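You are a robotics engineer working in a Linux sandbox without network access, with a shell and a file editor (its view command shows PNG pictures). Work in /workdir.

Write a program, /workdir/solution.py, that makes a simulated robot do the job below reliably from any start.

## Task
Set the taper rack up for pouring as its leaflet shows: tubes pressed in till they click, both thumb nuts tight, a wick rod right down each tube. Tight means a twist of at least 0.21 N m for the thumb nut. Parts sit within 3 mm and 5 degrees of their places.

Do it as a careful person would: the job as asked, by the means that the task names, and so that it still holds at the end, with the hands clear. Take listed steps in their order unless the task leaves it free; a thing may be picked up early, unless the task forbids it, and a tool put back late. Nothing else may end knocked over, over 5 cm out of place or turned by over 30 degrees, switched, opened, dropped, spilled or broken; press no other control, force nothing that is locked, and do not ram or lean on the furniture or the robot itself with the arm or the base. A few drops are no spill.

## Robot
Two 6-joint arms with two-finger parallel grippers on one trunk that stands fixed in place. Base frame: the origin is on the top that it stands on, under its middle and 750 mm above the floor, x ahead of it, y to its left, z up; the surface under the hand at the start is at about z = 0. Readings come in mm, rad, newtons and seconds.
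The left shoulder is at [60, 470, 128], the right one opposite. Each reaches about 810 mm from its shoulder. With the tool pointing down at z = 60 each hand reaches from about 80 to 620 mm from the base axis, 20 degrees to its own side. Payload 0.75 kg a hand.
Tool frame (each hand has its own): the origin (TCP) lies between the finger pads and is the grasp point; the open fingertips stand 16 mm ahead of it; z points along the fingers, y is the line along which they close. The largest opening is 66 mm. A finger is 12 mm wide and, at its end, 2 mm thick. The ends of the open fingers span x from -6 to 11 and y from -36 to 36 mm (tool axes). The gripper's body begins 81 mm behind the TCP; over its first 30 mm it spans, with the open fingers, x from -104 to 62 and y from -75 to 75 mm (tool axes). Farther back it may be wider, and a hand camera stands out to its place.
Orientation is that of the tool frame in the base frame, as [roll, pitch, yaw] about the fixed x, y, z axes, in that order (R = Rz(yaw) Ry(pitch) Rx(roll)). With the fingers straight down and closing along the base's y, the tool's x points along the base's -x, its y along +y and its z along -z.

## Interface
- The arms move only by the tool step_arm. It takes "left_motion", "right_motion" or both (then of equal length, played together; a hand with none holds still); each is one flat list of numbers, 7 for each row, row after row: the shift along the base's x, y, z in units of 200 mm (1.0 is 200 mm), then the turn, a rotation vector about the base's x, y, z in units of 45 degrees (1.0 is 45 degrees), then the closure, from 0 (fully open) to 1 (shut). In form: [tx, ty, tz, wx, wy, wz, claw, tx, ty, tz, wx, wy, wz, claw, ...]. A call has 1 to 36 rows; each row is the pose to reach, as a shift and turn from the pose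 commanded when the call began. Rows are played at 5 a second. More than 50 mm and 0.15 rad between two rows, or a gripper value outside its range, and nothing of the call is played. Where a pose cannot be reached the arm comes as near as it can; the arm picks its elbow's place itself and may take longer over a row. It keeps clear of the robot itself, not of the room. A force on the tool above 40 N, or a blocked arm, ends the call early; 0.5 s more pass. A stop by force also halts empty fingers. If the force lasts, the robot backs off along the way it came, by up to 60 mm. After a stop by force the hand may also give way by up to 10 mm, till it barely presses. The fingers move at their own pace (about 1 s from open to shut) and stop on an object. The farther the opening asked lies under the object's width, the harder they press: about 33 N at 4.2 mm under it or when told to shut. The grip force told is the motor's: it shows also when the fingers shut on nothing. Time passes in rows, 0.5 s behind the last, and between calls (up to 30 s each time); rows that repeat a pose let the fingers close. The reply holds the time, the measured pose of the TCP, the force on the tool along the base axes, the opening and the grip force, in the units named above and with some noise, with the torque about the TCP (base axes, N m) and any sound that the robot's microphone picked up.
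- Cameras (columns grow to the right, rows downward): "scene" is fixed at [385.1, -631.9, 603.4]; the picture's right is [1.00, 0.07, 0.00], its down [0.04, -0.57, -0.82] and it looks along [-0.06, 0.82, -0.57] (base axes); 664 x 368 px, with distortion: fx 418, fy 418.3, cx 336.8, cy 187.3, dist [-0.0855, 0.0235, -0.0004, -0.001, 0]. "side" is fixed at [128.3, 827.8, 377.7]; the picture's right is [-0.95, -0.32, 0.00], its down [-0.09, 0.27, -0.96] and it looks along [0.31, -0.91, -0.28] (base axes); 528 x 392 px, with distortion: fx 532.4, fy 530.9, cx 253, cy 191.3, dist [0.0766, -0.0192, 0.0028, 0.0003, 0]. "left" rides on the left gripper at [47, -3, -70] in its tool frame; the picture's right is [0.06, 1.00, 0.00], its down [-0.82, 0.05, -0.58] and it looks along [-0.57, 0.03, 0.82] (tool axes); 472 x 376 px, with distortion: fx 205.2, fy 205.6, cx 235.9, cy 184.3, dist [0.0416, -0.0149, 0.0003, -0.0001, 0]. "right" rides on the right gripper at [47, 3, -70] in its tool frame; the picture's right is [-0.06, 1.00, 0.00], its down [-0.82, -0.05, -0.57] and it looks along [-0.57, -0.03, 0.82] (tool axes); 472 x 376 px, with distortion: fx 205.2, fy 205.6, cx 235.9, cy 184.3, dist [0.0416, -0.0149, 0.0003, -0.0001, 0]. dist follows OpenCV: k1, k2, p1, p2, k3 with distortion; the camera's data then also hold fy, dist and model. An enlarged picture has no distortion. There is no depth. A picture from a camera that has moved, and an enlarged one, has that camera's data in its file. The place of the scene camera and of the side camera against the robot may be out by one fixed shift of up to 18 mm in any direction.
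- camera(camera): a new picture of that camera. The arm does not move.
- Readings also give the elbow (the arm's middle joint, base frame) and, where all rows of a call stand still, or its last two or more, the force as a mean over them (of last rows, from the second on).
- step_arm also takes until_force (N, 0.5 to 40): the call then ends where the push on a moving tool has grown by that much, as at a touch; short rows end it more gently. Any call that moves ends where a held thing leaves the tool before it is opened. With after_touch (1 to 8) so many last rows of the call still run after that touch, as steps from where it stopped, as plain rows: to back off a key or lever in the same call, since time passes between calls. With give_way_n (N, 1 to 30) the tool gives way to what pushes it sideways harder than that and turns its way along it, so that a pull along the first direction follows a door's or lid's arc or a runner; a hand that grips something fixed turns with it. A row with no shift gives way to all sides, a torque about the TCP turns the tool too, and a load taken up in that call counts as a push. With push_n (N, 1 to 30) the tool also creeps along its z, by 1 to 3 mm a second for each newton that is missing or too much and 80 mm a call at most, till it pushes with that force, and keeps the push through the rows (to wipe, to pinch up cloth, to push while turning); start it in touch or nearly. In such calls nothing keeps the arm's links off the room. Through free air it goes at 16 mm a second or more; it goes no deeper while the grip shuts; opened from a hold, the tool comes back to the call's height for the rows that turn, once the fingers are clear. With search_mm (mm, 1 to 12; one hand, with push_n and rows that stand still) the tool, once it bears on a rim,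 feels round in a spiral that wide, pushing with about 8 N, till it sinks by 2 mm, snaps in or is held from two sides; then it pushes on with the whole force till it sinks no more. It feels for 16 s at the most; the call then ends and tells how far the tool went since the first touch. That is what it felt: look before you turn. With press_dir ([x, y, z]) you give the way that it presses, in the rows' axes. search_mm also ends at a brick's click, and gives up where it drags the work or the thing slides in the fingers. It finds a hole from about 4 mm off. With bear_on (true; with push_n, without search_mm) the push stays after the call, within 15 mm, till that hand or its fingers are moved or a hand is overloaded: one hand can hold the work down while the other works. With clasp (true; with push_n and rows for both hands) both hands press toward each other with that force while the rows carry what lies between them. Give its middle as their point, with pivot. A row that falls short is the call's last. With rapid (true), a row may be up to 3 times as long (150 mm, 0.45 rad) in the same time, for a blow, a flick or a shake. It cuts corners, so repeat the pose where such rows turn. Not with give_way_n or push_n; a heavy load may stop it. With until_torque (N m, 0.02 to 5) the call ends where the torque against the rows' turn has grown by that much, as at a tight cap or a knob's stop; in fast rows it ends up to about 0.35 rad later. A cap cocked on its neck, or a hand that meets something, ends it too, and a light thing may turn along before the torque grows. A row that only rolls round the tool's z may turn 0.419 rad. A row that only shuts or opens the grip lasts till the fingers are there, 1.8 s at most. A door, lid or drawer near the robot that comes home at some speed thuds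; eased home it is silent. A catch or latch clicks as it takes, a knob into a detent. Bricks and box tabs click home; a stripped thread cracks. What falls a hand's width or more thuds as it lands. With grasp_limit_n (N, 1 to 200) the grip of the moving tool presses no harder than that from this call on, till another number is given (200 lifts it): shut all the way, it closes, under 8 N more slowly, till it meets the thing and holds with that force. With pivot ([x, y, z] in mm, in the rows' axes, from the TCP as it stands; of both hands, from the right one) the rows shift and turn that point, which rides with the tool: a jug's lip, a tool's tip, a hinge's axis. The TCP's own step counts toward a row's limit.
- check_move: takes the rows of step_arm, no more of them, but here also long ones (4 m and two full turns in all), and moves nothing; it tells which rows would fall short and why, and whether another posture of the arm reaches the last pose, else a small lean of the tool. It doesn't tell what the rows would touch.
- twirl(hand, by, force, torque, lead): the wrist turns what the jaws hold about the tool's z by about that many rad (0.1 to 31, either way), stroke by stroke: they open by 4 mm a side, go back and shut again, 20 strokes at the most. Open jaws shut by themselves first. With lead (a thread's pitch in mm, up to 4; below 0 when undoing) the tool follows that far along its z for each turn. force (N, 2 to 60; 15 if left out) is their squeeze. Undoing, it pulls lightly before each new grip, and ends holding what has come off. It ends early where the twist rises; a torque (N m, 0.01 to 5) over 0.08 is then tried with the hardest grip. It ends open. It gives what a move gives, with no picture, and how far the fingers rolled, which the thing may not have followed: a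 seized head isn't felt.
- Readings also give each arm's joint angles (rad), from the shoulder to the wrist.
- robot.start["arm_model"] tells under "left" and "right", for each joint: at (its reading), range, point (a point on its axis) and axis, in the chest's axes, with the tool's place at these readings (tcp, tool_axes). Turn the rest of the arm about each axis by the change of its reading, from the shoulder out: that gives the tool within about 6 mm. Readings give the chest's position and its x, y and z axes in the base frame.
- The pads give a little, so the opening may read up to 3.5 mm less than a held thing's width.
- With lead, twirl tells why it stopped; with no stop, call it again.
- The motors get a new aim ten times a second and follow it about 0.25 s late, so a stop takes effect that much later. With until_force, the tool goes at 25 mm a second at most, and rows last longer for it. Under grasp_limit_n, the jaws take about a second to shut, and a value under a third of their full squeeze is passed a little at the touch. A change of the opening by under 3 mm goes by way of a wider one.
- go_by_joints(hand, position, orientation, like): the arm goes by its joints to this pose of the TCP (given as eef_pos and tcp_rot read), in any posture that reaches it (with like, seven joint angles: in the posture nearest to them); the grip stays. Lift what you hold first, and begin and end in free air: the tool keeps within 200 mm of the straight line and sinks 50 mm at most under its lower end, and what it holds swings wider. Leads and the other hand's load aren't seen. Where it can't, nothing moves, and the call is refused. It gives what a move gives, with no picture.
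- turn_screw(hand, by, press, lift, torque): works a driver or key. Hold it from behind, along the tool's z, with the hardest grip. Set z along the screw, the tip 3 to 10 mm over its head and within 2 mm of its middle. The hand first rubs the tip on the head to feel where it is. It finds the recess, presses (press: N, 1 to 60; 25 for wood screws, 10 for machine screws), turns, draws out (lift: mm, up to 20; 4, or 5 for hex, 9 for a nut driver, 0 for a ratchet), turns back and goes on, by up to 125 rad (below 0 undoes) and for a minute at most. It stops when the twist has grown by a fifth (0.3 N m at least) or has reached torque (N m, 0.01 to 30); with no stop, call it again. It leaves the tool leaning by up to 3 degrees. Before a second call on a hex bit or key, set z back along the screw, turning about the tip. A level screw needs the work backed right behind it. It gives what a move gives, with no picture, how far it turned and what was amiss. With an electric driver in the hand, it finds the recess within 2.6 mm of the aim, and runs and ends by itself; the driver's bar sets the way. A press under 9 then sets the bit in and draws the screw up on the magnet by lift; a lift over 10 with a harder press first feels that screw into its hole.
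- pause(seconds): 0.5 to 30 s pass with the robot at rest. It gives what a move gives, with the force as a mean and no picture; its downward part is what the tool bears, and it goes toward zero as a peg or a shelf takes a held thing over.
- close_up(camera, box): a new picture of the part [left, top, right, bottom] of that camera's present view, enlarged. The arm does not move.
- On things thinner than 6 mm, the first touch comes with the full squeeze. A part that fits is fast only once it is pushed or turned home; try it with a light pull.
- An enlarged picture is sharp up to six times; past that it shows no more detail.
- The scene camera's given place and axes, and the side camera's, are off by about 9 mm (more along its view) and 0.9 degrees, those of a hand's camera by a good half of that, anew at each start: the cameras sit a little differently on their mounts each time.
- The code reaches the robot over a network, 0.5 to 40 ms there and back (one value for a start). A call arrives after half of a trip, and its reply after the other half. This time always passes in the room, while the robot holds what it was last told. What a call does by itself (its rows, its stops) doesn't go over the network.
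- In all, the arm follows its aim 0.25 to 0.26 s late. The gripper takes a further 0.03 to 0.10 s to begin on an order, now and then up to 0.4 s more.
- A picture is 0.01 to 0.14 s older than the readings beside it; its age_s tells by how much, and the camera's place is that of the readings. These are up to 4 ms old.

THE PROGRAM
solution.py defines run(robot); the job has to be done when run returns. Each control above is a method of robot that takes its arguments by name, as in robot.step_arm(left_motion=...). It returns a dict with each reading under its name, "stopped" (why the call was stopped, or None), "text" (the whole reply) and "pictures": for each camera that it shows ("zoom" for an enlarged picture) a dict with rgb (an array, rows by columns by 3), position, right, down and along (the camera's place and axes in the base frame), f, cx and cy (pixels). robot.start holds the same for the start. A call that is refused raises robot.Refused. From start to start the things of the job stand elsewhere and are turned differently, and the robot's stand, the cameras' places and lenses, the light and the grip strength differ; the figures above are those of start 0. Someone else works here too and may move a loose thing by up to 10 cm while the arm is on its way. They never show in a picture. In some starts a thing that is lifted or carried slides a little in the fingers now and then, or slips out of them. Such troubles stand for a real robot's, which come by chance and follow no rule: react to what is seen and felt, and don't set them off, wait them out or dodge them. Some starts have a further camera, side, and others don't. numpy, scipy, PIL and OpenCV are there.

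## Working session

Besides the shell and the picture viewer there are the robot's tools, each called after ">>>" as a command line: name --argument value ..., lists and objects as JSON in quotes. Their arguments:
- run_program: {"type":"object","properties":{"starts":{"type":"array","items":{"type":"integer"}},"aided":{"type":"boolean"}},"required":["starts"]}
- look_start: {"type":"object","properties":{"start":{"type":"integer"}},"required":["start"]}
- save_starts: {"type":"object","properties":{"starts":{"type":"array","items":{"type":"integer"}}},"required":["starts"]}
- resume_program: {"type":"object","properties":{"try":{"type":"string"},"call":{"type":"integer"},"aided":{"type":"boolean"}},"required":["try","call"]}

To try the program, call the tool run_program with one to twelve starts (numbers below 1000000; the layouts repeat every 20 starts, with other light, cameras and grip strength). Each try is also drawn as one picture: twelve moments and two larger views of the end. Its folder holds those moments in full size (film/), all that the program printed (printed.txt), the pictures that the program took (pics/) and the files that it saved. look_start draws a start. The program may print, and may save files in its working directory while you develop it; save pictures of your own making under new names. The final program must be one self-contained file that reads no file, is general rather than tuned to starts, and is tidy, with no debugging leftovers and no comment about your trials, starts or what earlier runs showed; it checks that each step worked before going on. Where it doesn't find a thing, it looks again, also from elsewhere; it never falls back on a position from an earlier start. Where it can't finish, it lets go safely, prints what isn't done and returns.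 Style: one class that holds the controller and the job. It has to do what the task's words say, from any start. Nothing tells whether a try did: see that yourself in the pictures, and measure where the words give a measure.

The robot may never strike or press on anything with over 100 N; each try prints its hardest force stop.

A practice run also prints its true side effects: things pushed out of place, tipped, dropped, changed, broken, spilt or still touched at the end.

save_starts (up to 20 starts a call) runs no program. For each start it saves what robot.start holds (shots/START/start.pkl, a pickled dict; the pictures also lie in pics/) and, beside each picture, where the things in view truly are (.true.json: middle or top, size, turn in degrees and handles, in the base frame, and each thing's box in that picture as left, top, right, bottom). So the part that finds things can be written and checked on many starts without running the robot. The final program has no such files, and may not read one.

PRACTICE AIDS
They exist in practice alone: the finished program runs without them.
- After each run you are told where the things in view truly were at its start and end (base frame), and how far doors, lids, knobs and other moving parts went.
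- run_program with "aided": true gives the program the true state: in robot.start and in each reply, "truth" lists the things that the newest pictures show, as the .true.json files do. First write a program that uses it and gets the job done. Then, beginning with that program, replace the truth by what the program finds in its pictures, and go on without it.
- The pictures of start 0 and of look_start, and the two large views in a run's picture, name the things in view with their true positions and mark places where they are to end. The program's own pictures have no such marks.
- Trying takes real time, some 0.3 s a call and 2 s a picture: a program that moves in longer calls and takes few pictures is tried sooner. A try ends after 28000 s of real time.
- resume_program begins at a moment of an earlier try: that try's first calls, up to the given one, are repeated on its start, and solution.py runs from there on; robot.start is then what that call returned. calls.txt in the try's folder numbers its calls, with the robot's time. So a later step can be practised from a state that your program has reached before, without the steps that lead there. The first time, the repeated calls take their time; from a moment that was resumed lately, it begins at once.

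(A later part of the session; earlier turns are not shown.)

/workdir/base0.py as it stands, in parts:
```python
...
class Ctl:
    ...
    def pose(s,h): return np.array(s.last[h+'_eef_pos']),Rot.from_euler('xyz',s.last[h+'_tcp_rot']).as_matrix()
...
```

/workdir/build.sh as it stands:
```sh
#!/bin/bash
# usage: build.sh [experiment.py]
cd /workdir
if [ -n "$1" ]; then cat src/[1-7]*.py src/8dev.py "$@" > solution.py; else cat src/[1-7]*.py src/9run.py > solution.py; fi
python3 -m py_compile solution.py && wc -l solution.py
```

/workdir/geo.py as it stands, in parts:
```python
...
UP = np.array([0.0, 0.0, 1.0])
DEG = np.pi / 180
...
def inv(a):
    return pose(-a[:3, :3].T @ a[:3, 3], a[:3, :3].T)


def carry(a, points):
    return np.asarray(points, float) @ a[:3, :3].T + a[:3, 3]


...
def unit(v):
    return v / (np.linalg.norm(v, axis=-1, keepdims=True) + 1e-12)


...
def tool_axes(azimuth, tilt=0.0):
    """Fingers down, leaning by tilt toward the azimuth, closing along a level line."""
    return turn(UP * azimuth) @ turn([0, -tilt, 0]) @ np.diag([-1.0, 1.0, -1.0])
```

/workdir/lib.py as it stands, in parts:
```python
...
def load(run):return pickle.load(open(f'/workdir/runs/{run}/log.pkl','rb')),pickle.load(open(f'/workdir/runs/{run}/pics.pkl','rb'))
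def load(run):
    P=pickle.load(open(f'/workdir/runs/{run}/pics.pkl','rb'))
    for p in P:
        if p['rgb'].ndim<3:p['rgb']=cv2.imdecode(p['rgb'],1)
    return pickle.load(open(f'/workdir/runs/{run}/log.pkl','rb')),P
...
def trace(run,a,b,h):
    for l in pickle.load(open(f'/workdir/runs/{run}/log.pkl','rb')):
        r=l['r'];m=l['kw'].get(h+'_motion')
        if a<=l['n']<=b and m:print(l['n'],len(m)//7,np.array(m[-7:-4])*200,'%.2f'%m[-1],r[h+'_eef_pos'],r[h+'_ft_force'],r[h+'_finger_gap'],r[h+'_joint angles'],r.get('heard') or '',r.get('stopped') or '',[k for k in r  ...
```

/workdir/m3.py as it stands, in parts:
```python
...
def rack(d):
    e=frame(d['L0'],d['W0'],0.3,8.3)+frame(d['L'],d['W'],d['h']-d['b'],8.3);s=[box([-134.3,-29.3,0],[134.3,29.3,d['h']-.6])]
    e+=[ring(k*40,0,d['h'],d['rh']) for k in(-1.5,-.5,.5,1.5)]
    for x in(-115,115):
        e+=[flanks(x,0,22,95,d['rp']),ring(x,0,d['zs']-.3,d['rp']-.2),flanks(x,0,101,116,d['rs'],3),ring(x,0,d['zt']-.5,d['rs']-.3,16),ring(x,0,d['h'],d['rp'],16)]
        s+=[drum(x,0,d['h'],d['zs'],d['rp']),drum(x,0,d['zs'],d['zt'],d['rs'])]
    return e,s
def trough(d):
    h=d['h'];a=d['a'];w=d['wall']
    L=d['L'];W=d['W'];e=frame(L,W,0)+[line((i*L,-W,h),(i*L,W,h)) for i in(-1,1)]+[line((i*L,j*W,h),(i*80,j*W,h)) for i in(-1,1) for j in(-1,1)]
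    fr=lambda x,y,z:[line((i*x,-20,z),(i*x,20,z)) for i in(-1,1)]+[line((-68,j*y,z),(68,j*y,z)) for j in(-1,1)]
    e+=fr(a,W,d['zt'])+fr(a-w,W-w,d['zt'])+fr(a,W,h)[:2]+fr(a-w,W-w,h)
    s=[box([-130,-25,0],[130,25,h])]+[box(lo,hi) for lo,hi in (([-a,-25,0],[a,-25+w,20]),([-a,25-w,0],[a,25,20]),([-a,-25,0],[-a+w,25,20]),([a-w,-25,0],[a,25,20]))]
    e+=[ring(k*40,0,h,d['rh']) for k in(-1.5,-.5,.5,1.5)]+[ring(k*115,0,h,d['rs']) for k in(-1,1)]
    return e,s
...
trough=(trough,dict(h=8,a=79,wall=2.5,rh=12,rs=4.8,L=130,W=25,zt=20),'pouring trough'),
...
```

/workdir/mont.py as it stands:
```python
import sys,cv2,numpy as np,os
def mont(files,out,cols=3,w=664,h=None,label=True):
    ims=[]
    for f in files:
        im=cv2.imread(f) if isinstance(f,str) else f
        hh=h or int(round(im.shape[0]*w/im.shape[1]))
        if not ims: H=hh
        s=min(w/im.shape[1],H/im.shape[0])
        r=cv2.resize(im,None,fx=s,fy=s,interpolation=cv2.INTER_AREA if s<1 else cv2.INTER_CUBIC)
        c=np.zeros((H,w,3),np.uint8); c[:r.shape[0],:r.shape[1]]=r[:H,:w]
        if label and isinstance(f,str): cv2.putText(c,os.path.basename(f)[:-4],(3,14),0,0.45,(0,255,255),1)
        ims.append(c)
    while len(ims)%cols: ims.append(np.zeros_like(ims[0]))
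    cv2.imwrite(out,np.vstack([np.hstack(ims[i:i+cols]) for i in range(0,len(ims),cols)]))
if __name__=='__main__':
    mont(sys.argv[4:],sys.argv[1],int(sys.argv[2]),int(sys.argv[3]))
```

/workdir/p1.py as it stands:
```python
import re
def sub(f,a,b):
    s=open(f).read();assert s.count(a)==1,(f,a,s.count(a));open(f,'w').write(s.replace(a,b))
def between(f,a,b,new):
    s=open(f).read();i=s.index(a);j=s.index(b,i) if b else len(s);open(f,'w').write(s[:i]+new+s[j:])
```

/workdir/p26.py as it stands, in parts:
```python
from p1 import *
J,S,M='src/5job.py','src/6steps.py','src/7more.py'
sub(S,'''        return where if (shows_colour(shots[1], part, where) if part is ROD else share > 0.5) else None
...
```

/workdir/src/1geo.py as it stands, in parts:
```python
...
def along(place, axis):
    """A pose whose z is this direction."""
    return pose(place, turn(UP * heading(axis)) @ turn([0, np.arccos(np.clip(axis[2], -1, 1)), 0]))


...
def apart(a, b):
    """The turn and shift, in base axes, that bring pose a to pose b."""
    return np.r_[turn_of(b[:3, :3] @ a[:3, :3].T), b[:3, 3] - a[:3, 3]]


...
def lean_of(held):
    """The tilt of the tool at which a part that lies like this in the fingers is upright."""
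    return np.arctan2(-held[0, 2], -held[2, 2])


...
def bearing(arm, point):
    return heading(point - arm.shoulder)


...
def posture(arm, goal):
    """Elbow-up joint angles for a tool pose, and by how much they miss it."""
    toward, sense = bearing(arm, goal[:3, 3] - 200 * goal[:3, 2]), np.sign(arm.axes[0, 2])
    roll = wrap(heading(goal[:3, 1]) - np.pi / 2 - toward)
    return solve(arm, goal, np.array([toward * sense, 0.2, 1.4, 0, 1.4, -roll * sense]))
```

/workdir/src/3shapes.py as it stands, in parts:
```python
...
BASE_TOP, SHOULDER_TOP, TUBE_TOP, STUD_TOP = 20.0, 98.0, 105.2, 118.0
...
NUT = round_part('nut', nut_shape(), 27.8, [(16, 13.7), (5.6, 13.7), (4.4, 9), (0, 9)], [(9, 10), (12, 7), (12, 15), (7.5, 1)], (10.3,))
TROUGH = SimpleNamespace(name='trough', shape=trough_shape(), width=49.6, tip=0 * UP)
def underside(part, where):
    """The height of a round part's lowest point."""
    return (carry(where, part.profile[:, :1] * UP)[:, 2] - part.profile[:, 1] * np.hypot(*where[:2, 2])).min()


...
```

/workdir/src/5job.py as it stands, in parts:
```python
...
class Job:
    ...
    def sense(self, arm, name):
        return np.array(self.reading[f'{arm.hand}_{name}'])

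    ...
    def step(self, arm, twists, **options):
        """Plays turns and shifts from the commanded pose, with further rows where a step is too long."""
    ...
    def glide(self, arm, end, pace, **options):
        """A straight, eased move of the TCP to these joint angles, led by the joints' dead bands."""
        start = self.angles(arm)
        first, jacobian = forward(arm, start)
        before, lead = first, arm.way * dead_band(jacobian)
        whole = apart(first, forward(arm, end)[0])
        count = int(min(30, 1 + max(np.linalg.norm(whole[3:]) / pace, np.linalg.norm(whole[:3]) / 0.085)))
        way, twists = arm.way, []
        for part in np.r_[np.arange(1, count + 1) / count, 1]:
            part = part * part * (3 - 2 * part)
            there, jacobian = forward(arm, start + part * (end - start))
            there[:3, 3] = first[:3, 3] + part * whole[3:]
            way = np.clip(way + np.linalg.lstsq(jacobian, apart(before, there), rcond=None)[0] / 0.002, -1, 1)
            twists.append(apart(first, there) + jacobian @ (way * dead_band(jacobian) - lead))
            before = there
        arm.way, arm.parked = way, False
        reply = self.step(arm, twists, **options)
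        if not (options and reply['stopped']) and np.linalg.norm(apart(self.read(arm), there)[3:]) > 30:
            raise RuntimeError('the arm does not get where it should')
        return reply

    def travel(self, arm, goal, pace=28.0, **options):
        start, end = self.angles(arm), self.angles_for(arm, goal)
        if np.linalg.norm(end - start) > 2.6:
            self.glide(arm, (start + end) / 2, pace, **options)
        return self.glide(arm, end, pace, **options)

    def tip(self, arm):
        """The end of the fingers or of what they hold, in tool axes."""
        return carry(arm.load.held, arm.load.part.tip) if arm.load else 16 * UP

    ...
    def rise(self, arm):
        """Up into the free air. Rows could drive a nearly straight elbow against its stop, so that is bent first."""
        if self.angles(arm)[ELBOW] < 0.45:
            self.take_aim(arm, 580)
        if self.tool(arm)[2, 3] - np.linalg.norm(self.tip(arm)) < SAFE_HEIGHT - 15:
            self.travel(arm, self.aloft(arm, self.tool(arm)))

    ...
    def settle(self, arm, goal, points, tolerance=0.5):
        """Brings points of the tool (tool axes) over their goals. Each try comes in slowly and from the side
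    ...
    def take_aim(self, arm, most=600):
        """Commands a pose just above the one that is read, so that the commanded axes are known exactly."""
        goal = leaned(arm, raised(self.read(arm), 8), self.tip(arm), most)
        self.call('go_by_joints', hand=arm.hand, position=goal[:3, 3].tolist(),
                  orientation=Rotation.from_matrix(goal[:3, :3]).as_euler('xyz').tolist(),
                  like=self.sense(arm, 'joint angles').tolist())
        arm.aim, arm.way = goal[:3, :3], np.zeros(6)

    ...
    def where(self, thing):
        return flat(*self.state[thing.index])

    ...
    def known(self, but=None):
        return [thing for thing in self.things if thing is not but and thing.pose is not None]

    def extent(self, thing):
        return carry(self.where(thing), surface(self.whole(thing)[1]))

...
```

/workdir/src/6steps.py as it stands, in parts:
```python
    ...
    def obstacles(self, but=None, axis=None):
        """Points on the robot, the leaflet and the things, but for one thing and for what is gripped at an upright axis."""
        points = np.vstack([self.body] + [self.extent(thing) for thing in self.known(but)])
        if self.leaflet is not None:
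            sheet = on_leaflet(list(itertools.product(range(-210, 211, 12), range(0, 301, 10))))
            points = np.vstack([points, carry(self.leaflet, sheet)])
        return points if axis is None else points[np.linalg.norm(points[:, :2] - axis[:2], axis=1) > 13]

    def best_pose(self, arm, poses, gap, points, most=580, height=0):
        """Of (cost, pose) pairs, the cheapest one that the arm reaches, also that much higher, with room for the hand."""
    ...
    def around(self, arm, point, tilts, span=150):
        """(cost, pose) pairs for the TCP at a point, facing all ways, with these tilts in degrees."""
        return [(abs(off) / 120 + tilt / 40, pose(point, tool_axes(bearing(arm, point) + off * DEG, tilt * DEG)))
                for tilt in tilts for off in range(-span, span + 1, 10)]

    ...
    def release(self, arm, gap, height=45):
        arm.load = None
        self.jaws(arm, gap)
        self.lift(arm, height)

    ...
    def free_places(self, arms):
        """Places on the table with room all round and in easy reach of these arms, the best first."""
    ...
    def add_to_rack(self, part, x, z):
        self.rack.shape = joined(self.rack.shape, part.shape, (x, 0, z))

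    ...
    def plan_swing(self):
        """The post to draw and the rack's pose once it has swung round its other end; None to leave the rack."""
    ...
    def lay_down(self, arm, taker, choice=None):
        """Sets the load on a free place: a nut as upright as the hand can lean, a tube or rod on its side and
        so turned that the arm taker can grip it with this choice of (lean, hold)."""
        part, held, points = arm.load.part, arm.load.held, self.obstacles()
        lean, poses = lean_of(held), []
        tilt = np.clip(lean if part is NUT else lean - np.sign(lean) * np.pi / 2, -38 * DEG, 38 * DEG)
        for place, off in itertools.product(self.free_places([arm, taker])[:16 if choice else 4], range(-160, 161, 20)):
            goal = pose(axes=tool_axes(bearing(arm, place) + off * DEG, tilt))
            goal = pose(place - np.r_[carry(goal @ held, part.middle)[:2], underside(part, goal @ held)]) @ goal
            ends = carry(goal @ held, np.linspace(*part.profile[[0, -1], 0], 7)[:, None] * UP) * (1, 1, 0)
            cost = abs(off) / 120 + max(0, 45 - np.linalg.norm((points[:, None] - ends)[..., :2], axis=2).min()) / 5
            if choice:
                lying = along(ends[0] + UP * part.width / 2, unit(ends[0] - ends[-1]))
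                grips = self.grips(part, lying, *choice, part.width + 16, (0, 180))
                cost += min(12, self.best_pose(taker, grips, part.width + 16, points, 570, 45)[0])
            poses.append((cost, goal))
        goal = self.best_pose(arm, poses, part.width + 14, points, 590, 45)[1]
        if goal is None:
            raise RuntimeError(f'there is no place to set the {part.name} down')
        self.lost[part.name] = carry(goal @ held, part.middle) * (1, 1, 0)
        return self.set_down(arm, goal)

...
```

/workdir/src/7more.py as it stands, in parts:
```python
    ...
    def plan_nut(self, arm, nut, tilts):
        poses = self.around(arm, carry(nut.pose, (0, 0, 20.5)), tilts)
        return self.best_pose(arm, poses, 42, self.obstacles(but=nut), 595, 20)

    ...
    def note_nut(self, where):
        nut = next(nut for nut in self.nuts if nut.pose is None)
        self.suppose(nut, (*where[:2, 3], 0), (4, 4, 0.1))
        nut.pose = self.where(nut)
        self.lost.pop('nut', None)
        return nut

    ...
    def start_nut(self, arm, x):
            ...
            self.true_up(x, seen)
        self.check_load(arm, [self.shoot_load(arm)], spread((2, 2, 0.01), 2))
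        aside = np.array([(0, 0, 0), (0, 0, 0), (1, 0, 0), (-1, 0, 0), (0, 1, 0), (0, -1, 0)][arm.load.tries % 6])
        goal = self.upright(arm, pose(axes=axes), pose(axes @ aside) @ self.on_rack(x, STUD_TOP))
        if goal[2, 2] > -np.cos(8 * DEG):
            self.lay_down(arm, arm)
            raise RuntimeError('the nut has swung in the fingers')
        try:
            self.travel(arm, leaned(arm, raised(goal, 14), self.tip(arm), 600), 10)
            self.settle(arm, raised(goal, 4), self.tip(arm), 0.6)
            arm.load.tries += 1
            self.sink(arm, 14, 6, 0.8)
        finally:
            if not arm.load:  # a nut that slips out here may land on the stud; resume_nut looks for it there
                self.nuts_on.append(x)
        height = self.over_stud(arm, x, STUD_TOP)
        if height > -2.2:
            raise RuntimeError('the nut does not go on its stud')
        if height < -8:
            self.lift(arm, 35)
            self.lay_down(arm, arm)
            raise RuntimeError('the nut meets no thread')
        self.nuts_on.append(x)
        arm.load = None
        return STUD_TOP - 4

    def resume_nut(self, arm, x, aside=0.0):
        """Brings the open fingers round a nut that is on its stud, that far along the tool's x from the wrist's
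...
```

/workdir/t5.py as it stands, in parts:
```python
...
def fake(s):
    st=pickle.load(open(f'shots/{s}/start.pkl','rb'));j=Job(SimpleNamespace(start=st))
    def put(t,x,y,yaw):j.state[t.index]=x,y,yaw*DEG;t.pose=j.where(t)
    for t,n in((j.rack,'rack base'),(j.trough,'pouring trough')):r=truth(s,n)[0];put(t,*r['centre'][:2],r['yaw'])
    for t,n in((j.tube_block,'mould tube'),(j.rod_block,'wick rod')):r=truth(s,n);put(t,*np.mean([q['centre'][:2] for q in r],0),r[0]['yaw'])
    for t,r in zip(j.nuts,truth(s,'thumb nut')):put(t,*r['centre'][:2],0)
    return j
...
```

```bash
cd /workdir && for r in 20 53 36; do echo "#### $r"; grep -v "TRUE" runs/032_start$r/out.txt | cut -c1-180 | grep -B6 -A5 "Trying again"; done; echo "#### 25";  grep -v "TRUE\|  spot" runs/032_start25/out.txt | cut -c1-200 | grep -B7 -A7 "Trying again"
```

```text
#### 20
#247 t436   over stud [-0.34  1.27  5.31] gap 27.1 grip 8.7
#249 t439   lift 45 [-0.41 -0.41 -0.03  1.17 -0.86 52.07] gap 42.1 grip 0.0 F [ 1.1 -0.6 -1.4]
#254 t448 locate left rack True 0.74 [397.84  67.59  73.01] moved [-0.04  0.06 -0.1   0.2   0.19  0.14]
#256 t448   spot 0.80 [-0.4   0.29  0.   -0.43 -0.78 -3.32]
seat nut 115 [-0.4 -0.8 -3.3]
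#256 t448   true_up [-0.38 -0.71 -2.32]
Trying again: the hand met something in its way.
#260 t456 ===== set_nut
#264 t458 locate left rack True 0.72 [397.9   67.63  73.14] moved [-0.05  0.13  0.1  -0.36 -0.22  0.33]
#266 t458   spot 0.80 [-0.23  0.    0.   -0.37 -0.69 -3.2 ]
seat nut 115 [-0.4 -0.7 -3.2]
#266 t458   true_up [-0.37 -0.65 -2.2 ]
#### 53
#250 t420   over stud [-2.31 -1.72  4.86] gap 27.2 grip 25.8
#252 t423   lift 45 [-0.3  -0.12  0.08  0.66 -0.73 47.28] gap 41.8 grip 0.0 F [-0.3  0.3 -2.3]
#256 t426 locate left rack True 0.83 [343.63 106.42   7.9 ] moved [ 0.12  0.03  0.1  -0.3   0.66  0.78]
#258 t426   spot 0.83 [-0.95 -0.12  0.    0.24 -0.46 -3.59]
seat nut -115 [ 0.2 -0.5 -3.6]
#258 t426   true_up [ 0.22 -0.29 -2.59]
Trying again: the hand met something in its way.
#262 t434 ===== set_nut
#266 t436 locate left rack True 0.84 [343.92 106.36   7.88] moved [-0.05 -0.07 -0.02  0.52 -0.23  1.04]
#268 t436   spot 0.83 [-0.89  0.54 -0.   -0.03 -0.21 -3.79]
seat nut -115 [-0.  -0.2 -3.8]
#268 t436   true_up [ 0.07 -0.06 -2.79]
--
#390 t616   lift 45 [ 0.82 -0.18 -0.46  1.47  2.34 53.42] gap 41.6 grip 0.0 F [ 0.1 -0.8 -2.5]
#390 t616   down at [231.62 -10.65  -0.05] [-0. -0.  1.]
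#395 t625 locate left nut True 0.73 [230.62 -11.24   0.  ] moved [-0.03 -0.01 -0.01 -1.21 -0.78  0.04]
#400 t633   spot 0.75 [-0.05  0.06  0.   -1.04  0.05  0.25]
#401 t635   settle 1 [-0.09  0.45 -0.8 ] stretch 526 tilt 0
#402 t637    step_arm STOP stopped in row 6 (left hand): until_force HEARD None
Trying again: the fingers met something on the way down.
#404 t640 ===== set_nut
#408 t648 locate right nut True 0.70 [228.63 -10.89  -0.08] moved [ 0.07  0.12  0.06 -2.59  0.97 -0.17]
#412 t653   spot 0.66 [-0.32  0.26  0.    2.44  0.07 -0.11]
#415 t660   settle 3 [-0.64  0.62 -0.09] stretch 438 tilt 20
#417 t663   grasp miss [-0.13 -0.01 -0.16  3.5  -1.46 -1.13] held [ 5.9   0.07 18.58]
#### 36
#133 t223    step_arm STOP stopped in row 15 (left hand): until_force HEARD snap
#133 t223   sink (26, 9) [ -1.06   0.41 -14.69] F [ 0.1 -0.9 -3.4] latched 4
#135 t226   lift 45 [-0.34 -0.5   0.06  2.01 -0.99 48.68] gap 30.5 grip 0.1 F [ 0.2 -0.7 -2.6]
#135 t226 ===== set_trough
#139 t230 locate left trough True 0.90 [139.79 170.83  59.67] moved [-0.1   0.19  0.01  0.01 -0.19  1.75]
#143 t237   spot 0.22 [0.11 0.1  0.01 0.33 4.13 1.1 ]
Trying again: the trough is no longer where it was seen.
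#145 t240 ===== set_trough
#148 t245 locate left trough False 0.19 [139.79 170.83  59.67] moved [ 0.17 -0.01 -1.96 -0.14 13.25 -0.21]
#152 t251 locate left trough True 0.89 [103.05 235.24  57.93] moved [-0.06  0.09 -2.16  1.03  1.42  2.03]
#155 t253 locate left trough True 0.90 [103.17 236.15  57.92] moved [-0.09  0.18 -0.08 -0.23 -0.36  1.67]
#159 t260   spot 0.83 [-0.46  0.08 -0.11  0.94  1.36 -0.77]
--
#196 t324   spot 0.89 [ 0.   -0.02 -0.   -0.    0.29  0.01]
#196 t324   true_up [-0.    0.29  0.01]
#197 t324   load 0.71 [ 0.15  0.24  0.   -1.08  0.69 -0.13] tip [ 0.9   0.1  19.59] lean 0.1
#202 t336   settle 4 [ 0.06 -0.62  0.55] stretch 393 tilt 0
#203 t338    step_arm STOP stopped in row 10 (left hand): until_force HEARD None
#203 t338   sink (14, 6, 0.8) [-0.88  0.59 -6.03] F [-0.6 -0.3 -2.8] latched 4
Trying again: the nut does not go on its stud.
#204 t339 ===== set_nut
#208 t341 locate left rack True 0.82 [356.37 163.84 105.56] moved [0.19 0.01 0.21 0.32 0.93 0.07]
#208 t341   spot 0.88 [-0.   -0.02  0.    0.01  0.27  0.01]
#208 t341   true_up [0.01 0.27 0.01]
#209 t341   load 0.72 [-0.33 -0.03  0.    0.38 -0.3  -3.27] tip [ 0.43  0.03 22.86] lean -0.0
#### 25
seat trough 0 [ 0.  -0.1 -0.2]
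#166 t286 ===== set_nut
#169 t290 locate left nut True 0.80 [107.07 295.18  -0.  ] moved [-0.01 -0.04 -0.01  0.78 -0.15  0.29]
#173 t295   settle 1 [ 0.23  0.45 -1.49] stretch 221 tilt 0
#175 t298   grasp miss [-0.22  0.38 -0.82 -1.91 -0.73  2.34] held [ 0.65  0.18 22.26]
#176 t300   lift 45 [ 0.36 -0.12  0.6  -0.97  1.98 42.87] gap 26.1 grip 32.9 F [-0.5 -1.  -3.3]
#178 t305    step_arm STOP stopped in row 10 (left hand): the held thing left the tool HEARD thud
Trying again: the nut has left the fingers.
#178 t305 ===== set_nut
#183 t313   scan nut [174.6 269.2   0. ] (350, 150) 9.0s 0.56 [126. 302.   5.] [0.01 0.01 1.  ]; 0.51 [126. 302.   7.] [-0.  0. -1.];
#187 t322   scan nut [125.96 301.92   4.98] (230, 25) 8.2s 0.47 [126. 300.   6.] [-0.    0.01 -1.  ]; 0.32 [125. 301.   3.] [-0.  0.  1.];
#187 t322   confirm (array([125.84, 301.13,   7.86]), array([ 0.  ,  0.01, -1.  ]))
#187 t322   plan_grip left 59 29.0 ('lean 140 tilt 40', array([9.79, 0.53, 1.73])) 0.0s
#187 t322   plan_grip right 59 inf None 0.0s
#194 t338   settle 3 [ 0.77 -0.49  0.61] stretch 327 tilt 40
--
#206 t369   lift 45 [ 0.03 -0.37 -0.01  0.73 -1.44 47.78] gap 41.7 grip 0.0 F [ 0.1  0.1 -2.5]
#206 t369   down at [201.23 250.31  17.8 ] [-0.14 -0.97 -0.19]
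#211 t376   scan nut [200.   242.74   0.  ] (350, 150) 8.2s 0.40 [200. 241.  10.] [-0.1   0.75  0.65]; 0.38 [200. 242.  11.] [ 0.46 -0.03 -0.89];
#215 t385   scan nut [199.75 240.99  10.03] (230, 25) 7.5s 0.38 [201. 245.  15.] [-0.14 -0.99  0.  ]; 0.28 [200. 240.  14.] [ 0.16  0.99 -0.03];
#215 t385   confirm (array([200.34, 245.57,  15.29]), array([-0.16, -0.99,  0.01]))
#215 t385   plan_grip left 59 10.3 ('lean -45 tilt 45', array([-8.49,  0.  , 15.96])) 0.0s
#215 t385   plan_grip right 59 10.5 ('lean -45 tilt 45', array([-8.49,  0.  , 15.96])) 0.0s
Trying again: the nut is no longer where it was seen.
#221 t399 ===== set_nut
#226 t412   scan nut [200.34 245.57   0.  ] (350, 150) 10.9s 0.39 [138. 274.  11.] [ 1.   -0.08 -0.  ]; 0.33 [141. 274.  12.] [-0.97  0.07  0.22]; 0.32 [139. 273.  10.] [-0.15 -0.4  -0.9 ];
#230 t422   scan nut [138.14 273.6   11.42] (230, 25) 9.1s 0.45 [139. 273.  13.] [ 0.98 -0.17  0.01]; 0.34 [144. 272.  13.] [-0.99  0.16 -0.  ];
#230 t422   confirm (array([138.25, 272.9 ,  14.48]), array([ 0.99, -0.16,  0.  ]))
#230 t422   plan_grip left 59 12.2 ('lean -55 tilt 35', array([-9.34, -0.  , 14.4 ])) 0.1s
#230 t422   plan_grip right 59 inf None 0.0s
#237 t441   settle 2 [-0.43 -0.24 -0.47] stretch 306 tilt 35
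--
#360 t675    step_arm STOP stopped in row 15 (right hand): until_force HEARD None
#360 t675   sink (28, 5) [  1.56   0.9  -15.94] F [1.5 1.9 2.2] latched 4
#362 t678   lift 45 [ 0.6   0.15  0.08 -0.42  2.31 53.63] gap 41.5 grip 0.0 F [-0.4  0.3 -2.8]
#362 t678   down at [201.8  -26.39   0.34] [ 0.   -0.01  1.  ]
#366 t682 locate right nut True 0.77 [203.27 -27.85   0.01] moved [ 0.04 -0.02 -0.    1.77 -1.49 -0.1 ]
#375 t697   settle 5 [-0.33  0.06  2.07] stretch 482 tilt 0
#377 t701   grasp miss [-0.22 -0.02  0.09 -1.27  0.54  0.59] held [ 0.04  0.03 20.67]
Trying again: the nut has left the fingers.
#379 t703    step_arm STOP stopped in row 1 (right hand): the held thing left the tool HEARD None
Trying again: the arm does not get where it should.
#380 t705 ===== set_nut
#384 t712   scan nut [203.4 -21.4   0. ] (350, 150) 8.6s 0.56 [203. -29.   8.] [-0.01 -0.    1.  ]; 0.45 [204. -28.  10.] [-0.01  0.01 -1.  ];
#388 t721   scan nut [203.44 -28.73   7.9 ] (230, 25) 8.5s 0.58 [202. -28.   8.] [0. 0. 1.];
#388 t721   confirm (array([201.65, -27.67,   8.9 ]), array([-0.  ,  0.01,  1.  ]))
#391 t726 locate right nut True 0.76 [201.86 -27.7   -0.  ] moved [ 0.07 -0.02  0.    0.31  0.32 -0.01]
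#398 t737   settle 3 [1.12 0.15 0.29] stretch 414 tilt 20
#400 t740   grasp miss [-0.15 -0.14  0.05 -1.85 -0.13 -0.5 ] held [ 5.73  0.11 18.47]
--
#408 t761   lift 45 [ 0.64  0.18  0.04 -0.52  2.67 51.59] gap 42.1 grip 0.0 F [ 0.5  0.5 -2.4]
#408 t761   down at [201.14 -27.07   0.83] [ 0.   -0.01  1.  ]
#412 t764 locate right nut True 0.76 [202.4  -28.53  -0.  ] moved [ 0.03 -0.03 -0.02  1.5  -1.54 -0.03]
#419 t775   settle 3 [-0.08 -0.07 -2.21] stretch 481 tilt 0
#421 t779   grasp miss [ 0.02  0.49 -0.08 -3.29 -0.27  0.72] held [-0.68 -0.12 20.76]
#422 t781   lift 45 [-0.03  0.08  0.04  0.44  1.2  45.97] gap 26.3 grip 33.3 F [ 0.2  0.8 -2.3]
#423 t783    step_arm STOP None HEARD thud
Trying again: the nut has left the fingers.
#424 t784 ===== set_nut
#428 t791   scan nut [202.05 -18.7    0.  ] (350, 150) 9.0s 0.56 [205. -33.   8.] [-0. -0.  1.]; 0.44 [206. -33.   8.] [-0.01  0.   -1.  ];
#432 t800   scan nut [205.46 -33.08   7.51] (230, 25) 8.0s 0.55 [205. -33.   9.] [-0.01  0.02  1.  ];
#432 t800   confirm (array([204.5 , -32.71,   9.52]), array([0.  , 0.02, 1.  ]))
#436 t811 locate left nut True 0.78 [203.7  -33.12   2.31] moved [ 0.01 -0.02  2.33 -0.93 -0.3  -0.23]
#443 t822   settle 3 [ 0.62 -0.82  0.31] stretch 479 tilt 20
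#445 t826   grasp miss [ 0.19 -0.14 -0.11 -0.89 -0.83 -0.94] held [ 6.6  -0.03 18.34]
```

```bash
cd /workdir && export OMP_NUM_THREADS=1 OPENBLAS_NUM_THREADS=1; python3 -c "
from lib import *
trace('032_start20',257,271,'left');print();trace('032_start53',259,273,'left')
for run,n in (('032_start20',258),('032_start53',260),('031_start28',224)):
  for l in pickle.load(open(f'runs/{run}/log.pkl','rb')):
    if l['n']==n:print(np.array(l['kw']['left_motion']).reshape(-1,7)[:,:3]*200)
trace('032_start25',376,380,'right')
" | cut -c1-170
```

```text
257 6 [-19.89   4.27 -32.14] 0.30 [437.3, 173.7, 148.4] [5.8, -4.7, 0.5] 46.1 [0.668, 0.436, 0.0, 1.223, -0.005, 1.482, 0.387]   []
258 8 [ -0.93   0.45 -36.73] 0.30 [443.9, 181.6, 137.8] [2.8, 3.6, 16.8] 45.1 [0.648, 0.408, 0.0, 1.304, -0.007, 1.384, 0.387]   []
259 2 [0. 0. 0.] 0.13 [444.7, 182.6, 138.4] [0.2, -1.1, 0.7] 56.7 [0.646, 0.407, 0.0, 1.304, -0.009, 1.382, 0.384]   ['left hand out of reach, approached as far as the ar
260 3 [-0.2   0.17 56.25] 0.13 [433.7, 172.3, 161.9] [0.2, -0.3, -1.1] 56.7 [0.675, 0.379, 0.0, 1.271, -0.009, 1.431, 0.414]   []
261 3 [23.72 -2.43 12.57] 0.00 [457.3, 171.2, 187.0] [-4.6, 3.6, -2.9] 65.8 [0.648, 0.503, 0.0, 0.988, -0.007, 1.644, 0.372]   []
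267 6 [-23.96   2.09 -31.45] 0.30 [433.4, 173.7, 148.4] [4.9, -2.7, 1.2] 45.4 [0.674, 0.428, 0.0, 1.237, -0.005, 1.48, 0.389]   []
268 8 [  1.71   2.81 -36.5 ] 0.30 [434.0, 177.2, 124.5] [0.2, -0.1, 1.3] 45.4 [0.665, 0.421, 0.0, 1.33, -0.002, 1.377, 0.382]   []
269 8 [ 0.03 -2.51  1.93] 0.30 [434.3, 173.1, 125.4] [0.2, -0.1, 0.6] 45.4 [0.67, 0.435, 0.0, 1.304, 0.0, 1.395, 0.389]   []
270 8 [-0.22  1.27  0.83] 0.30 [434.0, 174.1, 127.4] [0.2, -0.7, 0.8] 45.4 [0.67, 0.429, 0.0, 1.306, -0.002, 1.398, 0.389]   []
271 2 [0. 0. 0.] 1.00 [433.9, 174.6, 125.7] [-0.3, 0.0, 3.4] 27.4 [0.668, 0.431, 0.0, 1.309, 0.002, 1.395, 0.387]   []

259 6 [ -3.99  20.72 -33.16] 0.30 [222.5, 81.7, 153.5] [1.6, -5.2, 0.6] 45.9 [1.148, 0.213, 0.0, 1.545, 0.054, 1.363, -0.319]   []
260 8 [ -0.24   0.55 -34.47] 0.30 [233.1, 85.4, 141.9] [2.8, 4.5, 18.7] 45.2 [1.122, 0.204, 0.0, 1.597, 0.058, 1.29, -0.344]   []
261 2 [0. 0. 0.] 0.13 [238.1, 86.7, 142.0] [3.9, 2.4, 18.6] 56.0 [1.11, 0.204, 0.0, 1.597, 0.058, 1.285, -0.342]   []
262 3 [-0.3  -0.12 52.16] 0.13 [222.4, 84.9, 167.3] [1.2, 0.2, -1.5] 57.0 [1.141, 0.197, 0.0, 1.52, 0.063, 1.405, -0.335]   []
263 3 [  5.95 -23.95  15.88] 0.00 [229.9, 61.8, 192.3] [-1.8, 4.1, -2.4] 66.1 [1.15, 0.274, 0.0, 1.326, 0.059, 1.522, -0.318]   []
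269 6 [ -5.33  23.18 -34.44] 0.30 [223.9, 84.3, 153.8] [2.4, -5.0, 1.1] 46.0 [1.141, 0.208, 0.0, 1.552, 0.059, 1.361, -0.33]   []
270 8 [ -1.11   0.76 -34.61] 0.30 [224.5, 87.1, 129.1] [0.7, -1.4, 0.6] 46.0 [1.138, 0.22, 0.0, 1.62, 0.061, 1.285, -0.328]   []
271 8 [-0.58 -1.7   1.36] 0.30 [223.7, 85.5, 130.9] [0.2, -0.1, 1.0] 46.0 [1.143, 0.218, 0.0, 1.614, 0.058, 1.286, -0.323]   []
272 2 [0. 0. 0.] 1.00 [223.1, 86.1, 129.5] [-0.2, 0.9, 4.5] 27.0 [1.143, 0.22, 0.0, 1.618, 0.058, 1.285, -0.323]   []
273 7 [0. 0. 0.] 1.00 [223.2, 85.8, 128.9] [-0.3, -1.2, 1.7] 28.1 [1.143, 0.222, 0.0, 1.618, 0.058, 1.283, -0.429]  stopped in row 2 (left hand): the torque grew by the a
[[  9.77  10.19  -5.65]
 [  9.77  10.19  -5.65]
 [  6.76   7.1  -15.01]
 [  4.12   4.63 -22.79]
 [  1.92   2.73 -28.99]
 [  0.22   1.35 -33.64]
 [ -0.93   0.45 -36.73]
 [ -0.93   0.45 -36.73]]
[[ 12.84   2.97  -8.12]
 [ 12.84   2.97  -8.12]
 [  8.99   2.04 -16.07]
 [  5.73   1.4  -22.67]
 [  3.09   0.97 -27.93]
 [  1.1    0.7  -31.86]
 [ -0.24   0.55 -34.47]
 [ -0.24   0.55 -34.47]]
[[ -4.51  -8.87  -7.59]
 [ -4.51  -8.87  -7.59]
 [ -2.53  -5.33 -15.84]
 [ -1.    -2.29 -22.69]
 [  0.14   0.2  -28.15]
 [  0.95   2.09 -32.24]
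 [  1.47   3.37 -34.95]
 [  1.47   3.37 -34.95]]
376 8 [  0.41  -0.08 -36.18] 0.36 [203.3, -21.0, 21.6] [-0.2, 0.4, 1.8] 41.7 [1.258, 0.517, 0.0, 1.532, 0.012, 1.068, -0.492]   []
377 2 [0. 0. 0.] 1.00 [203.4, -21.1, 21.4] [-0.7, 0.0, 5.5] 26.2 [1.258, 0.517, 0.0, 1.532, 0.01, 1.066, -0.492]   []
378 8 [ 1.22  4.22 63.03] 1.00 [203.4, -21.7, 66.2] [0.4, 0.0, -2.6] 0.2 [1.258, 0.456, 0.0, 1.475, 0.007, 1.19, -0.49]   []
379 5 [ -0.34  -0.07 110.34] 1.00 [204.1, -20.3, 70.6] [0.3, 1.2, 2.0] 0.2 [1.258, 0.45, 0.0, 1.466, 0.007, 1.197, -0.49]  stopped in row 1 (right hand): the held thing l
380 5 [ -0.32  -0.08 105.99] 1.00 [204.0, -21.4, 162.1] [-0.1, 1.1, -2.1] 0.2 [1.257, 0.403, 0.0, 1.23, 0.007, 1.513, -0.49]   []
```

```bash
cd /workdir && cat > p27.py <<'EOF'
from p1 import *
J,S,M='src/5job.py','src/6steps.py','src/7more.py'
sub(J,"like=self.sense(arm, 'joint angles').tolist())","like=np.insert(posture(arm, goal)[0], 2, 0).tolist())")
sub(J,"self.take_aim(arm, 580)","self.take_aim(arm, 570)")
sub(J,'''        reply = self.step(arm, twists, **options)
        if not (options''','''        reply = self.step(arm, twists, **options)
        if 'left the tool' in (reply['stopped'] or '') and not arm.load:
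            return self.glide(arm, end, pace, **options)
        if not (options''')
sub(M,'''        self.nuts_on.append(x)
        arm.load = None
        return STUD_TOP - 4
''','''        self.nuts_on.append(x)
        if abs(self.tip(arm)[0]) > 2:  # turning a nut that is off the wrist's axis would pull it off the stud
            self.release(arm, 42)
            return self.resume_nut(arm, x)
        arm.load = None
        return STUD_TOP - 4
''')
sub(M,'''self.tip(arm), 600), 10)
        self.settle(arm, goal, self.tip(arm), 0.6)''','''self.tip(arm), 600), 10)
        self.travel(arm, goal, 6, until_force=10)
        self.settle(arm, goal, self.tip(arm), 0.6)''')
sub(S,'''        """Sets the load on a free place: a nut as upright as the hand can lean, a tube or rod on its side and
        so turned that the arm taker can grip it with this choice of (lean, hold)."""''','''        """Sets the load on a free place: a nut as upright as the hand can lean, a tube or rod on its side, and
        so that the arm taker can grip it there, from above or with this choice of (lean, hold)."""''')
sub(S,"[:16 if choice else 4]","[:16]")
sub(S,'''                cost += min(12, self.best_pose(taker, grips, part.width + 16, points, 570, 45)[0])
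''','''            else:
                grips = self.around(taker, place + 20 * UP, [0])[::3]
            cost += min(12, self.best_pose(taker, grips, part.width + 16, points, 570, 45)[0])
''')
EOF
python3 p27.py && sed -n '/def lay_down/,/def put_back/p' src/6steps.py; sed -n '/def free_places/,/return/p' src/6steps.py; cat t6.py
```

```text
    def lay_down(self, arm, taker, choice=None):
        """Sets the load on a free place: a nut as upright as the hand can lean, a tube or rod on its side, and
        so that the arm taker can grip it there, from above or with this choice of (lean, hold)."""
        part, held, points = arm.load.part, arm.load.held, self.obstacles()
        lean, poses = lean_of(held), []
        tilt = np.clip(lean if part is NUT else lean - np.sign(lean) * np.pi / 2, -38 * DEG, 38 * DEG)
        for place, off in itertools.product(self.free_places([arm, taker])[:16], range(-160, 161, 20)):
            goal = pose(axes=tool_axes(bearing(arm, place) + off * DEG, tilt))
            goal = pose(place - np.r_[carry(goal @ held, part.middle)[:2], underside(part, goal @ held)]) @ goal
            ends = carry(goal @ held, np.linspace(*part.profile[[0, -1], 0], 7)[:, None] * UP) * (1, 1, 0)
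            cost = abs(off) / 120 + max(0, 45 - np.linalg.norm((points[:, None] - ends)[..., :2], axis=2).min()) / 5
            if choice:
                lying = along(ends[0] + UP * part.width / 2, unit(ends[0] - ends[-1]))
                grips = self.grips(part, lying, *choice, part.width + 16, (0, 180))
            else:
                grips = self.around(taker, place + 20 * UP, [0])[::3]
            cost += min(12, self.best_pose(taker, grips, part.width + 16, points, 570, 45)[0])
            poses.append((cost, goal))
        goal = self.best_pose(arm, poses, part.width + 14, points, 590, 45)[1]
        if goal is None:
            raise RuntimeError(f'there is no place to set the {part.name} down')
        self.lost[part.name] = carry(goal @ held, part.middle) * (1, 1, 0)
        return self.set_down(arm, goal)

    def put_back(self, arm):
    def free_places(self, arms):
        """Places on the table with room all round and in easy reach of these arms, the best first."""
        points = np.vstack([self.obstacles(), *self.lost.values()])
        places = np.array([(x, y, 0) for x in range(140, 381, 30) for y in np.arange(*self.area[:, 1] + (80, -80), 30)])
        room = np.array([(np.linalg.norm(points[:, :2] - place[:2], axis=1) - points[:, 2] * 0.7).min() for place in places])
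        lengths = np.array([reach(arm, places) for arm in arms])
        merit = np.minimum(room, 70) - np.maximum(np.abs(lengths - 400) - 130, 0).sum(0) - lengths.sum(0) / 100
        return places[np.argsort(-merit)]
from t5 import *
for s in map(int,sys.argv[1:]):
    j=fake(s);j.rack.home=j.where(j.rack);t0=time.time();o=''
    j.area=np.percentile(j.obstacles()[:,:2],(0,100),0)
    for _ in range(3):
        p=j.plan_swing()
        if p is None:break
        x,p=p;a=min(j.arms,key=lambda a:j.plan_post(a,x)[0]);c,g=j.plan_post(a,x)
        d=apart(j.where(j.rack),p)[[3,4,2]];j.state[j.rack.index]+=d;j.rack.pose=p;o+='%s %s t%.0f c%.1f '%((d*(1,1,1/DEG)).round(),a.hand[0],np.arccos(-g[2,2])/DEG,c)
    def parts(block,z):
        R=[];t0=time.time();part=block.part;a0=j.nearest_arm(j.where(block)[:3,3]);done=[]
        holes=sorted(HOLES,key=lambda x:-reach(a0,carry(j.where(j.rack),(x,0,0))))
        while holes:
            a,t=j.plan_fetch(block,holes[0]);c,x,g=j.plan_hole(a,part,holes,t,part.holds[0])
            alt=[j.plan_hole(b,part,holes,55,part.holds[:2][-1])[0] for b in j.arms]
            c2,k,pk=j.plan_pick(a,part,[j.where(block)@pose(sl) for sl in block.filled],t);block.filled.pop(k);j.add_to_rack(part,x,z);holes.remove(x)
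            R+=['%s%.0f/%.1f+%.1f[%.0f,%.0f]'%(a.hand[0],t,c,c2,*alt)]
        return ' '.join(R)+' %.1fs'%(time.time()-t0)
    T=parts(j.tube_block,TUBE_TOP)
    a,pk=j.plan_trough(j.arms,j.where(j.trough));P=j.obstacles(but=j.trough);tr='%s t%.0f room %.0f'%(a.hand[0],np.arccos(-pk[2,2])/DEG,clearance(pk,60,P));j.trough.pose=None;j.add_to_rack(TROUGH,0,SHOULDER_TOP)
    N=[]
    for x in POSTS:
        a=j.nearest_arm(carry(j.where(j.rack),(x,0,0)));N+=[a.hand[0]+'%.0f'%reach(a,carry(j.where(j.rack),(x,0,0)))+str([round(float(j.plan_nut(a,n,[0])[0]),1) for n in j.nuts if n.pose is not None])]
    for n in j.nuts:n.pose=None
    print(s,o,'trough',tr,'nuts',*N,'\n   tubes',T,'\n   rods',parts(j.rod_block,ROD_TOP))
```

```bash
cd /workdir && cat > p28.py <<'EOF'
from p1 import *
J,S,M='src/5job.py','src/6steps.py','src/7more.py'
between(S,"        part, held, points = arm.load.part, arm.load.held, self.obstacles()","        goal = self.best_pose(arm, poses, part.width + 14",
'''        part, held, points = arm.load.part, arm.load.held, self.obstacles()
        lean, poses = lean_of(held), []
        tilt = np.clip(lean if part is NUT else lean - np.sign(lean) * np.pi / 2, -38 * DEG, 38 * DEG)

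        def trouble(grips):
            return min(12, self.best_pose(taker, grips, part.width + 16, points, 570, 45)[0])

        for place in self.free_places([arm, taker])[:16]:
            from_above = 0 if choice else trouble(self.around(taker, place + 20 * UP, [0]))
            for off in range(-160, 161, 20):
                goal = pose(axes=tool_axes(bearing(arm, place) + off * DEG, tilt))
                goal = pose(place - np.r_[carry(goal @ held, part.middle)[:2], underside(part, goal @ held)]) @ goal
                ends = carry(goal @ held, np.linspace(*part.profile[[0, -1], 0], 7)[:, None] * UP) * (1, 1, 0)
                cost = abs(off) / 120 + max(0, 45 - np.linalg.norm((points[:, None] - ends)[..., :2], axis=2).min()) / 5
                if choice:
                    lying = along(ends[0] + UP * part.width / 2, unit(ends[0] - ends[-1]))
                    cost += trouble(self.grips(part, lying, *choice, part.width + 16, (0, 180)))
                poses.append((cost + from_above, goal))
''')
EOF
python3 p28.py; cat t5.py; cat > t18.py <<'EOF'
from t5 import *
for s in map(int,sys.argv[1:]):
    j=fake(s);j.leaflet=None;j.rack.home=j.where(j.rack);j.area=np.percentile(np.vstack([j.extent(t) for t in j.known()])[:,:2],(0,100),0)
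    p=j.plan_swing()
    if p is not None:x,p=p;j.state[j.rack.index]+=apart(j.where(j.rack),p)[[3,4,2]];j.rack.pose=p
    j.tube_block.filled=[];j.trough.pose=None;j.add_to_rack(TROUGH,0,SHOULDER_TOP);j.nuts[0].pose=None;o=[]
    j.set_down=lambda arm,goal:goal@arm.load.held
    for a in j.arms:
      for b in j.arms:
        t=time.time();j.lost={};a.load=SimpleNamespace(part=NUT,held=inv(pose((0,0,20.5),tool_axes(0,20*DEG))));W=j.lay_down(a,b);a.load=None
        n=j.note_nut(W);o.append('%s>%s %s c%.1f %.1fs'%(a.hand[0],b.hand[0],W[:2,3].round(),j.plan_nut(b,n,[0])[0],time.time()-t));n.pose=None
    print(s,*o,sep=' | ')
EOF
export OMP_NUM_THREADS=1 OPENBLAS_NUM_THREADS=1; python3 t18.py 0 1 2 3 4 5 6 7 8 9 10 11 12 13 14 15 16 17 18 19
```

```text
from lay import *
def fake(s):
    st=pickle.load(open(f'shots/{s}/start.pkl','rb'));j=Job(SimpleNamespace(start=st))
    def put(t,x,y,yaw):j.state[t.index]=x,y,yaw*DEG;t.pose=j.where(t)
    for t,n in((j.rack,'rack base'),(j.trough,'pouring trough')):r=truth(s,n)[0];put(t,*r['centre'][:2],r['yaw'])
    for t,n in((j.tube_block,'mould tube'),(j.rod_block,'wick rod')):r=truth(s,n);put(t,*np.mean([q['centre'][:2] for q in r],0),r[0]['yaw'])
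    for t,r in zip(j.nuts,truth(s,'thumb nut')):put(t,*r['centre'][:2],0)
    return j
def over(self,where):
    posts,holes=(carry(where,[(x,0,0) for x in xs]) for xs in (POSTS,HOLES));rods=self.where(self.rod_block)[:3,3]
    return np.array([np.min([reach(a,posts) for a in self.arms],0).max(),reach(self.left,holes).max(),np.min([np.maximum(reach(a,holes),reach(a,rods)+35) for a in self.arms],0).max()])
if __name__=='__main__':
  for s in range(20):
    j=fake(s);P=j.obstacles(but=j.rack);here=j.state[j.rack.index];tm=[j.where(j.trough)[:3,3]]
    out=[over(j,flat(*here))]
    for D,A in((45,27),(130,60)):
        C=[np.array([x,y,a*DEG]) for x in range(-130,131,10) for y in range(-130,131,10) for a in range(-60,61,6) if np.hypot(x,y)<=D and abs(a)<=A]
        cost=[np.maximum(over(j,flat(*(here+c)))-(535,590,635),0)@(2,1,1)+.12*np.hypot(*c[:2])+abs(c[2])/DEG*.2 for c in C]
        g0=footprint_gap(j.rack,flat(*here),P).min();t0=footprint_gap(j.rack,flat(*here),tm)[0]
        for k in np.argsort(cost):
            c=C[k]
            if min(footprint_gap(j.rack,flat(*(here+c*f)),P).min() for f in(.25,.5,.75,1))>=min(18,g0) and footprint_gap(j.rack,flat(*(here+c)),tm)[0]>=min(t0,65):break
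        out+=[c*(1,1,1/DEG),over(j,flat(*(here+c)))]
    print(s,*[o.round().astype(int) for o in out],'gap %.0f trough %.0f'%(g0,t0))
0 | l>l [260. 203.] c0.0 0.2s | l>r [230.  -7.] c0.0 0.2s | r>l [230. -37.] c0.0 0.2s | r>r [ 230. -157.] c0.0 0.2s
1 | l>l [200. 169.] c0.0 0.2s | l>r [230. -11.] c0.0 0.2s | r>l [230.  19.] c0.0 0.2s | r>r [ 230. -101.] c0.0 0.2s
2 | l>l [200. 167.] c0.0 0.2s | l>r [200. -73.] c0.0 0.2s | r>l [230.  77.] c0.1 0.2s | r>r [ 260. -163.] c0.0 0.2s
3 | l>l [230. 164.] c0.0 0.2s | l>r [230. -16.] c0.0 0.2s | r>l [230. -16.] c0.0 0.2s | r>r [ 230. -136.] c0.0 0.2s
4 | l>l [230. 169.] c0.0 0.2s | l>r [230.  19.] c0.0 0.2s | r>l [230.  19.] c0.0 0.2s | r>r [230. -71.] c0.0 0.2s
5 | l>l [170. 157.] c0.0 0.2s | l>r [170.  37.] c0.0 0.3s | r>l [170.  37.] c0.0 0.3s | r>r [170. -83.] c0.0 0.3s
6 | l>l [200. 169.] c0.0 0.2s | l>r [230.  19.] c0.0 0.2s | r>l [230. -11.] c0.0 0.2s | r>r [ 260. -161.] c0.0 0.2s
7 | l>l [260. 202.] c0.0 0.2s | l>r [260.  22.] c0.0 0.2s | r>l [230.  22.] c0.0 0.2s | r>r [ 230. -128.] c0.0 0.2s
8 | l>l [230. 164.] c0.0 0.2s | l>r [230. -16.] c0.0 0.2s | r>l [230. -16.] c0.0 0.2s | r>r [ 230. -166.] c0.0 0.2s
9 | l>l [320. 243.] c0.0 0.2s | l>r [ 200. -117.] c0.5 0.3s | r>l [200. -87.] c15.2 0.3s | r>r [ 200. -117.] c0.5 0.4s
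10 | l>l [200. 159.] c0.0 0.2s | l>r [230. -51.] c0.0 0.2s | r>l [230. -21.] c0.0 0.2s | r>r [230. -51.] c0.0 0.2s
11 | l>l [200. 167.] c0.0 0.2s | l>r [200. -43.] c0.0 0.2s | r>l [230. -13.] c0.0 0.2s | r>r [230. -73.] c0.0 0.3s
12 | l>l [200. 161.] c0.0 0.2s | l>r [200.  41.] c0.0 0.2s | r>l [230. -19.] c0.0 0.2s | r>r [230. -79.] c0.0 0.2s
13 | l>l [170. 252.] c0.0 0.3s | l>r [170. -48.] c0.0 0.3s | r>l [170. -48.] c0.0 0.3s | r>r [ 170. -108.] c0.1 0.3s
14 | l>l [230. 167.] c0.0 0.2s | l>r [230.  17.] c0.0 0.2s | r>l [230.  17.] c0.0 0.2s | r>r [ 200. -163.] c0.0 0.2s
15 | l>l [230. 138.] c0.0 0.2s | l>r [200. -42.] c0.0 0.2s | r>l [200. -42.] c0.0 0.2s | r>r [200. -42.] c0.0 0.2s
16 | l>l [260. -17.] c0.0 0.2s | l>r [230. -17.] c0.0 0.2s | r>l [260. -17.] c0.0 0.2s | r>r [230. -47.] c0.0 0.2s
17 | l>l [230. 180.] c0.0 0.2s | l>r [230.  30.] c0.0 0.2s | r>l [230. -30.] c0.0 0.2s | r>r [ 200. -150.] c0.0 0.2s
18 | l>l [170. 165.] c0.0 0.2s | l>r [170. -45.] c0.0 0.3s | r>l [170. -45.] c0.0 0.3s | r>r [170. -75.] c0.0 0.3s
19 | l>l [230. 164.] c0.0 0.2s | l>r [260.  14.] c0.0 0.2s | r>l [260.  14.] c0.0 0.2s | r>r [260.  14.] c0.0 0.2s
```

```bash
cd /workdir && for f in runs/0[2-3]*/out.txt; do if ! grep -q "^drops" $f; then n=$(grep -c "left the fingers" $f); if [ $n -gt 0 ]; then echo $f $(grep -o "the [a-z]* has left" $f | awk '{print $2}' | tr '\n' ' ') "| grasps" $(grep -c "grasp miss" $f) $(tail -1 $f); fi; fi; done; for f in runs/0[2-3]*/out.txt; do if grep -q "^drops" $f; then echo $f $(tail -1 $f); fi; done; cat > x_drop.py <<'EOF'
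def experiment(s):
    rng=np.random.default_rng(int(abs(s.reading['left_eef_pos'][0]*10+s.reading['right_eef_pos'][1]*100)))
    d=lambda:(int(rng.choice([0,1,2,2,3])),round(rng.uniform(.3,1),2))
    s.drops={('tube',int(rng.integers(1,5))):d(),('nut',int(rng.integers(1,3))):d(),('rod',int(rng.integers(1,5))):d()}
    if rng.random()<.5:s.drops['trough',1]=d()
    print('drops',s.drops);s.run()
EOF
./build.sh x_drop.py
```

```text
runs/022_start5/out.txt nut nut nut | grasps 8
runs/022_start8/out.txt nut | grasps 2 FAILED the nut is no longer where it was seen
runs/023_start8/out.txt nut nut | grasps 9 #258 t531 down at [ 230.03 -170.16 0.93] [-0. 0. 1.]
runs/025_start18/out.txt nut | grasps 14 The rack is set up.
runs/031_start20/out.txt tube | grasps 5 Not done: 1 tubes to click in, 1 trough to put on, 2 nuts to tighten, 4 rods to put in.
runs/031_start25/out.txt tube | grasps 4 Not done: 2 tubes to click in, 1 trough to put on, 2 nuts to tighten, 4 rods to put in.
runs/032_start25/out.txt nut nut nut | grasps 19 The rack is set up.
runs/020_start1/out.txt The rack is set up.
runs/020_start5/out.txt Not done: 4 tubes to click in, 1 trough to put on, 2 nuts to tighten, 4 rods to put in.
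runs/020_start8/out.txt Not done: 1 rods to put in.
runs/021_start5/out.txt Not done: 4 tubes to click in, 2 nuts to tighten, 4 rods to put in.
runs/021_start8/out.txt Not done: 1 nuts to tighten, 4 rods to put in.
runs/024_start5/out.txt Not done: 1 nuts to tighten, 4 rods to put in.
runs/024_start8/out.txt The rack is set up.
2107 solution.py
```

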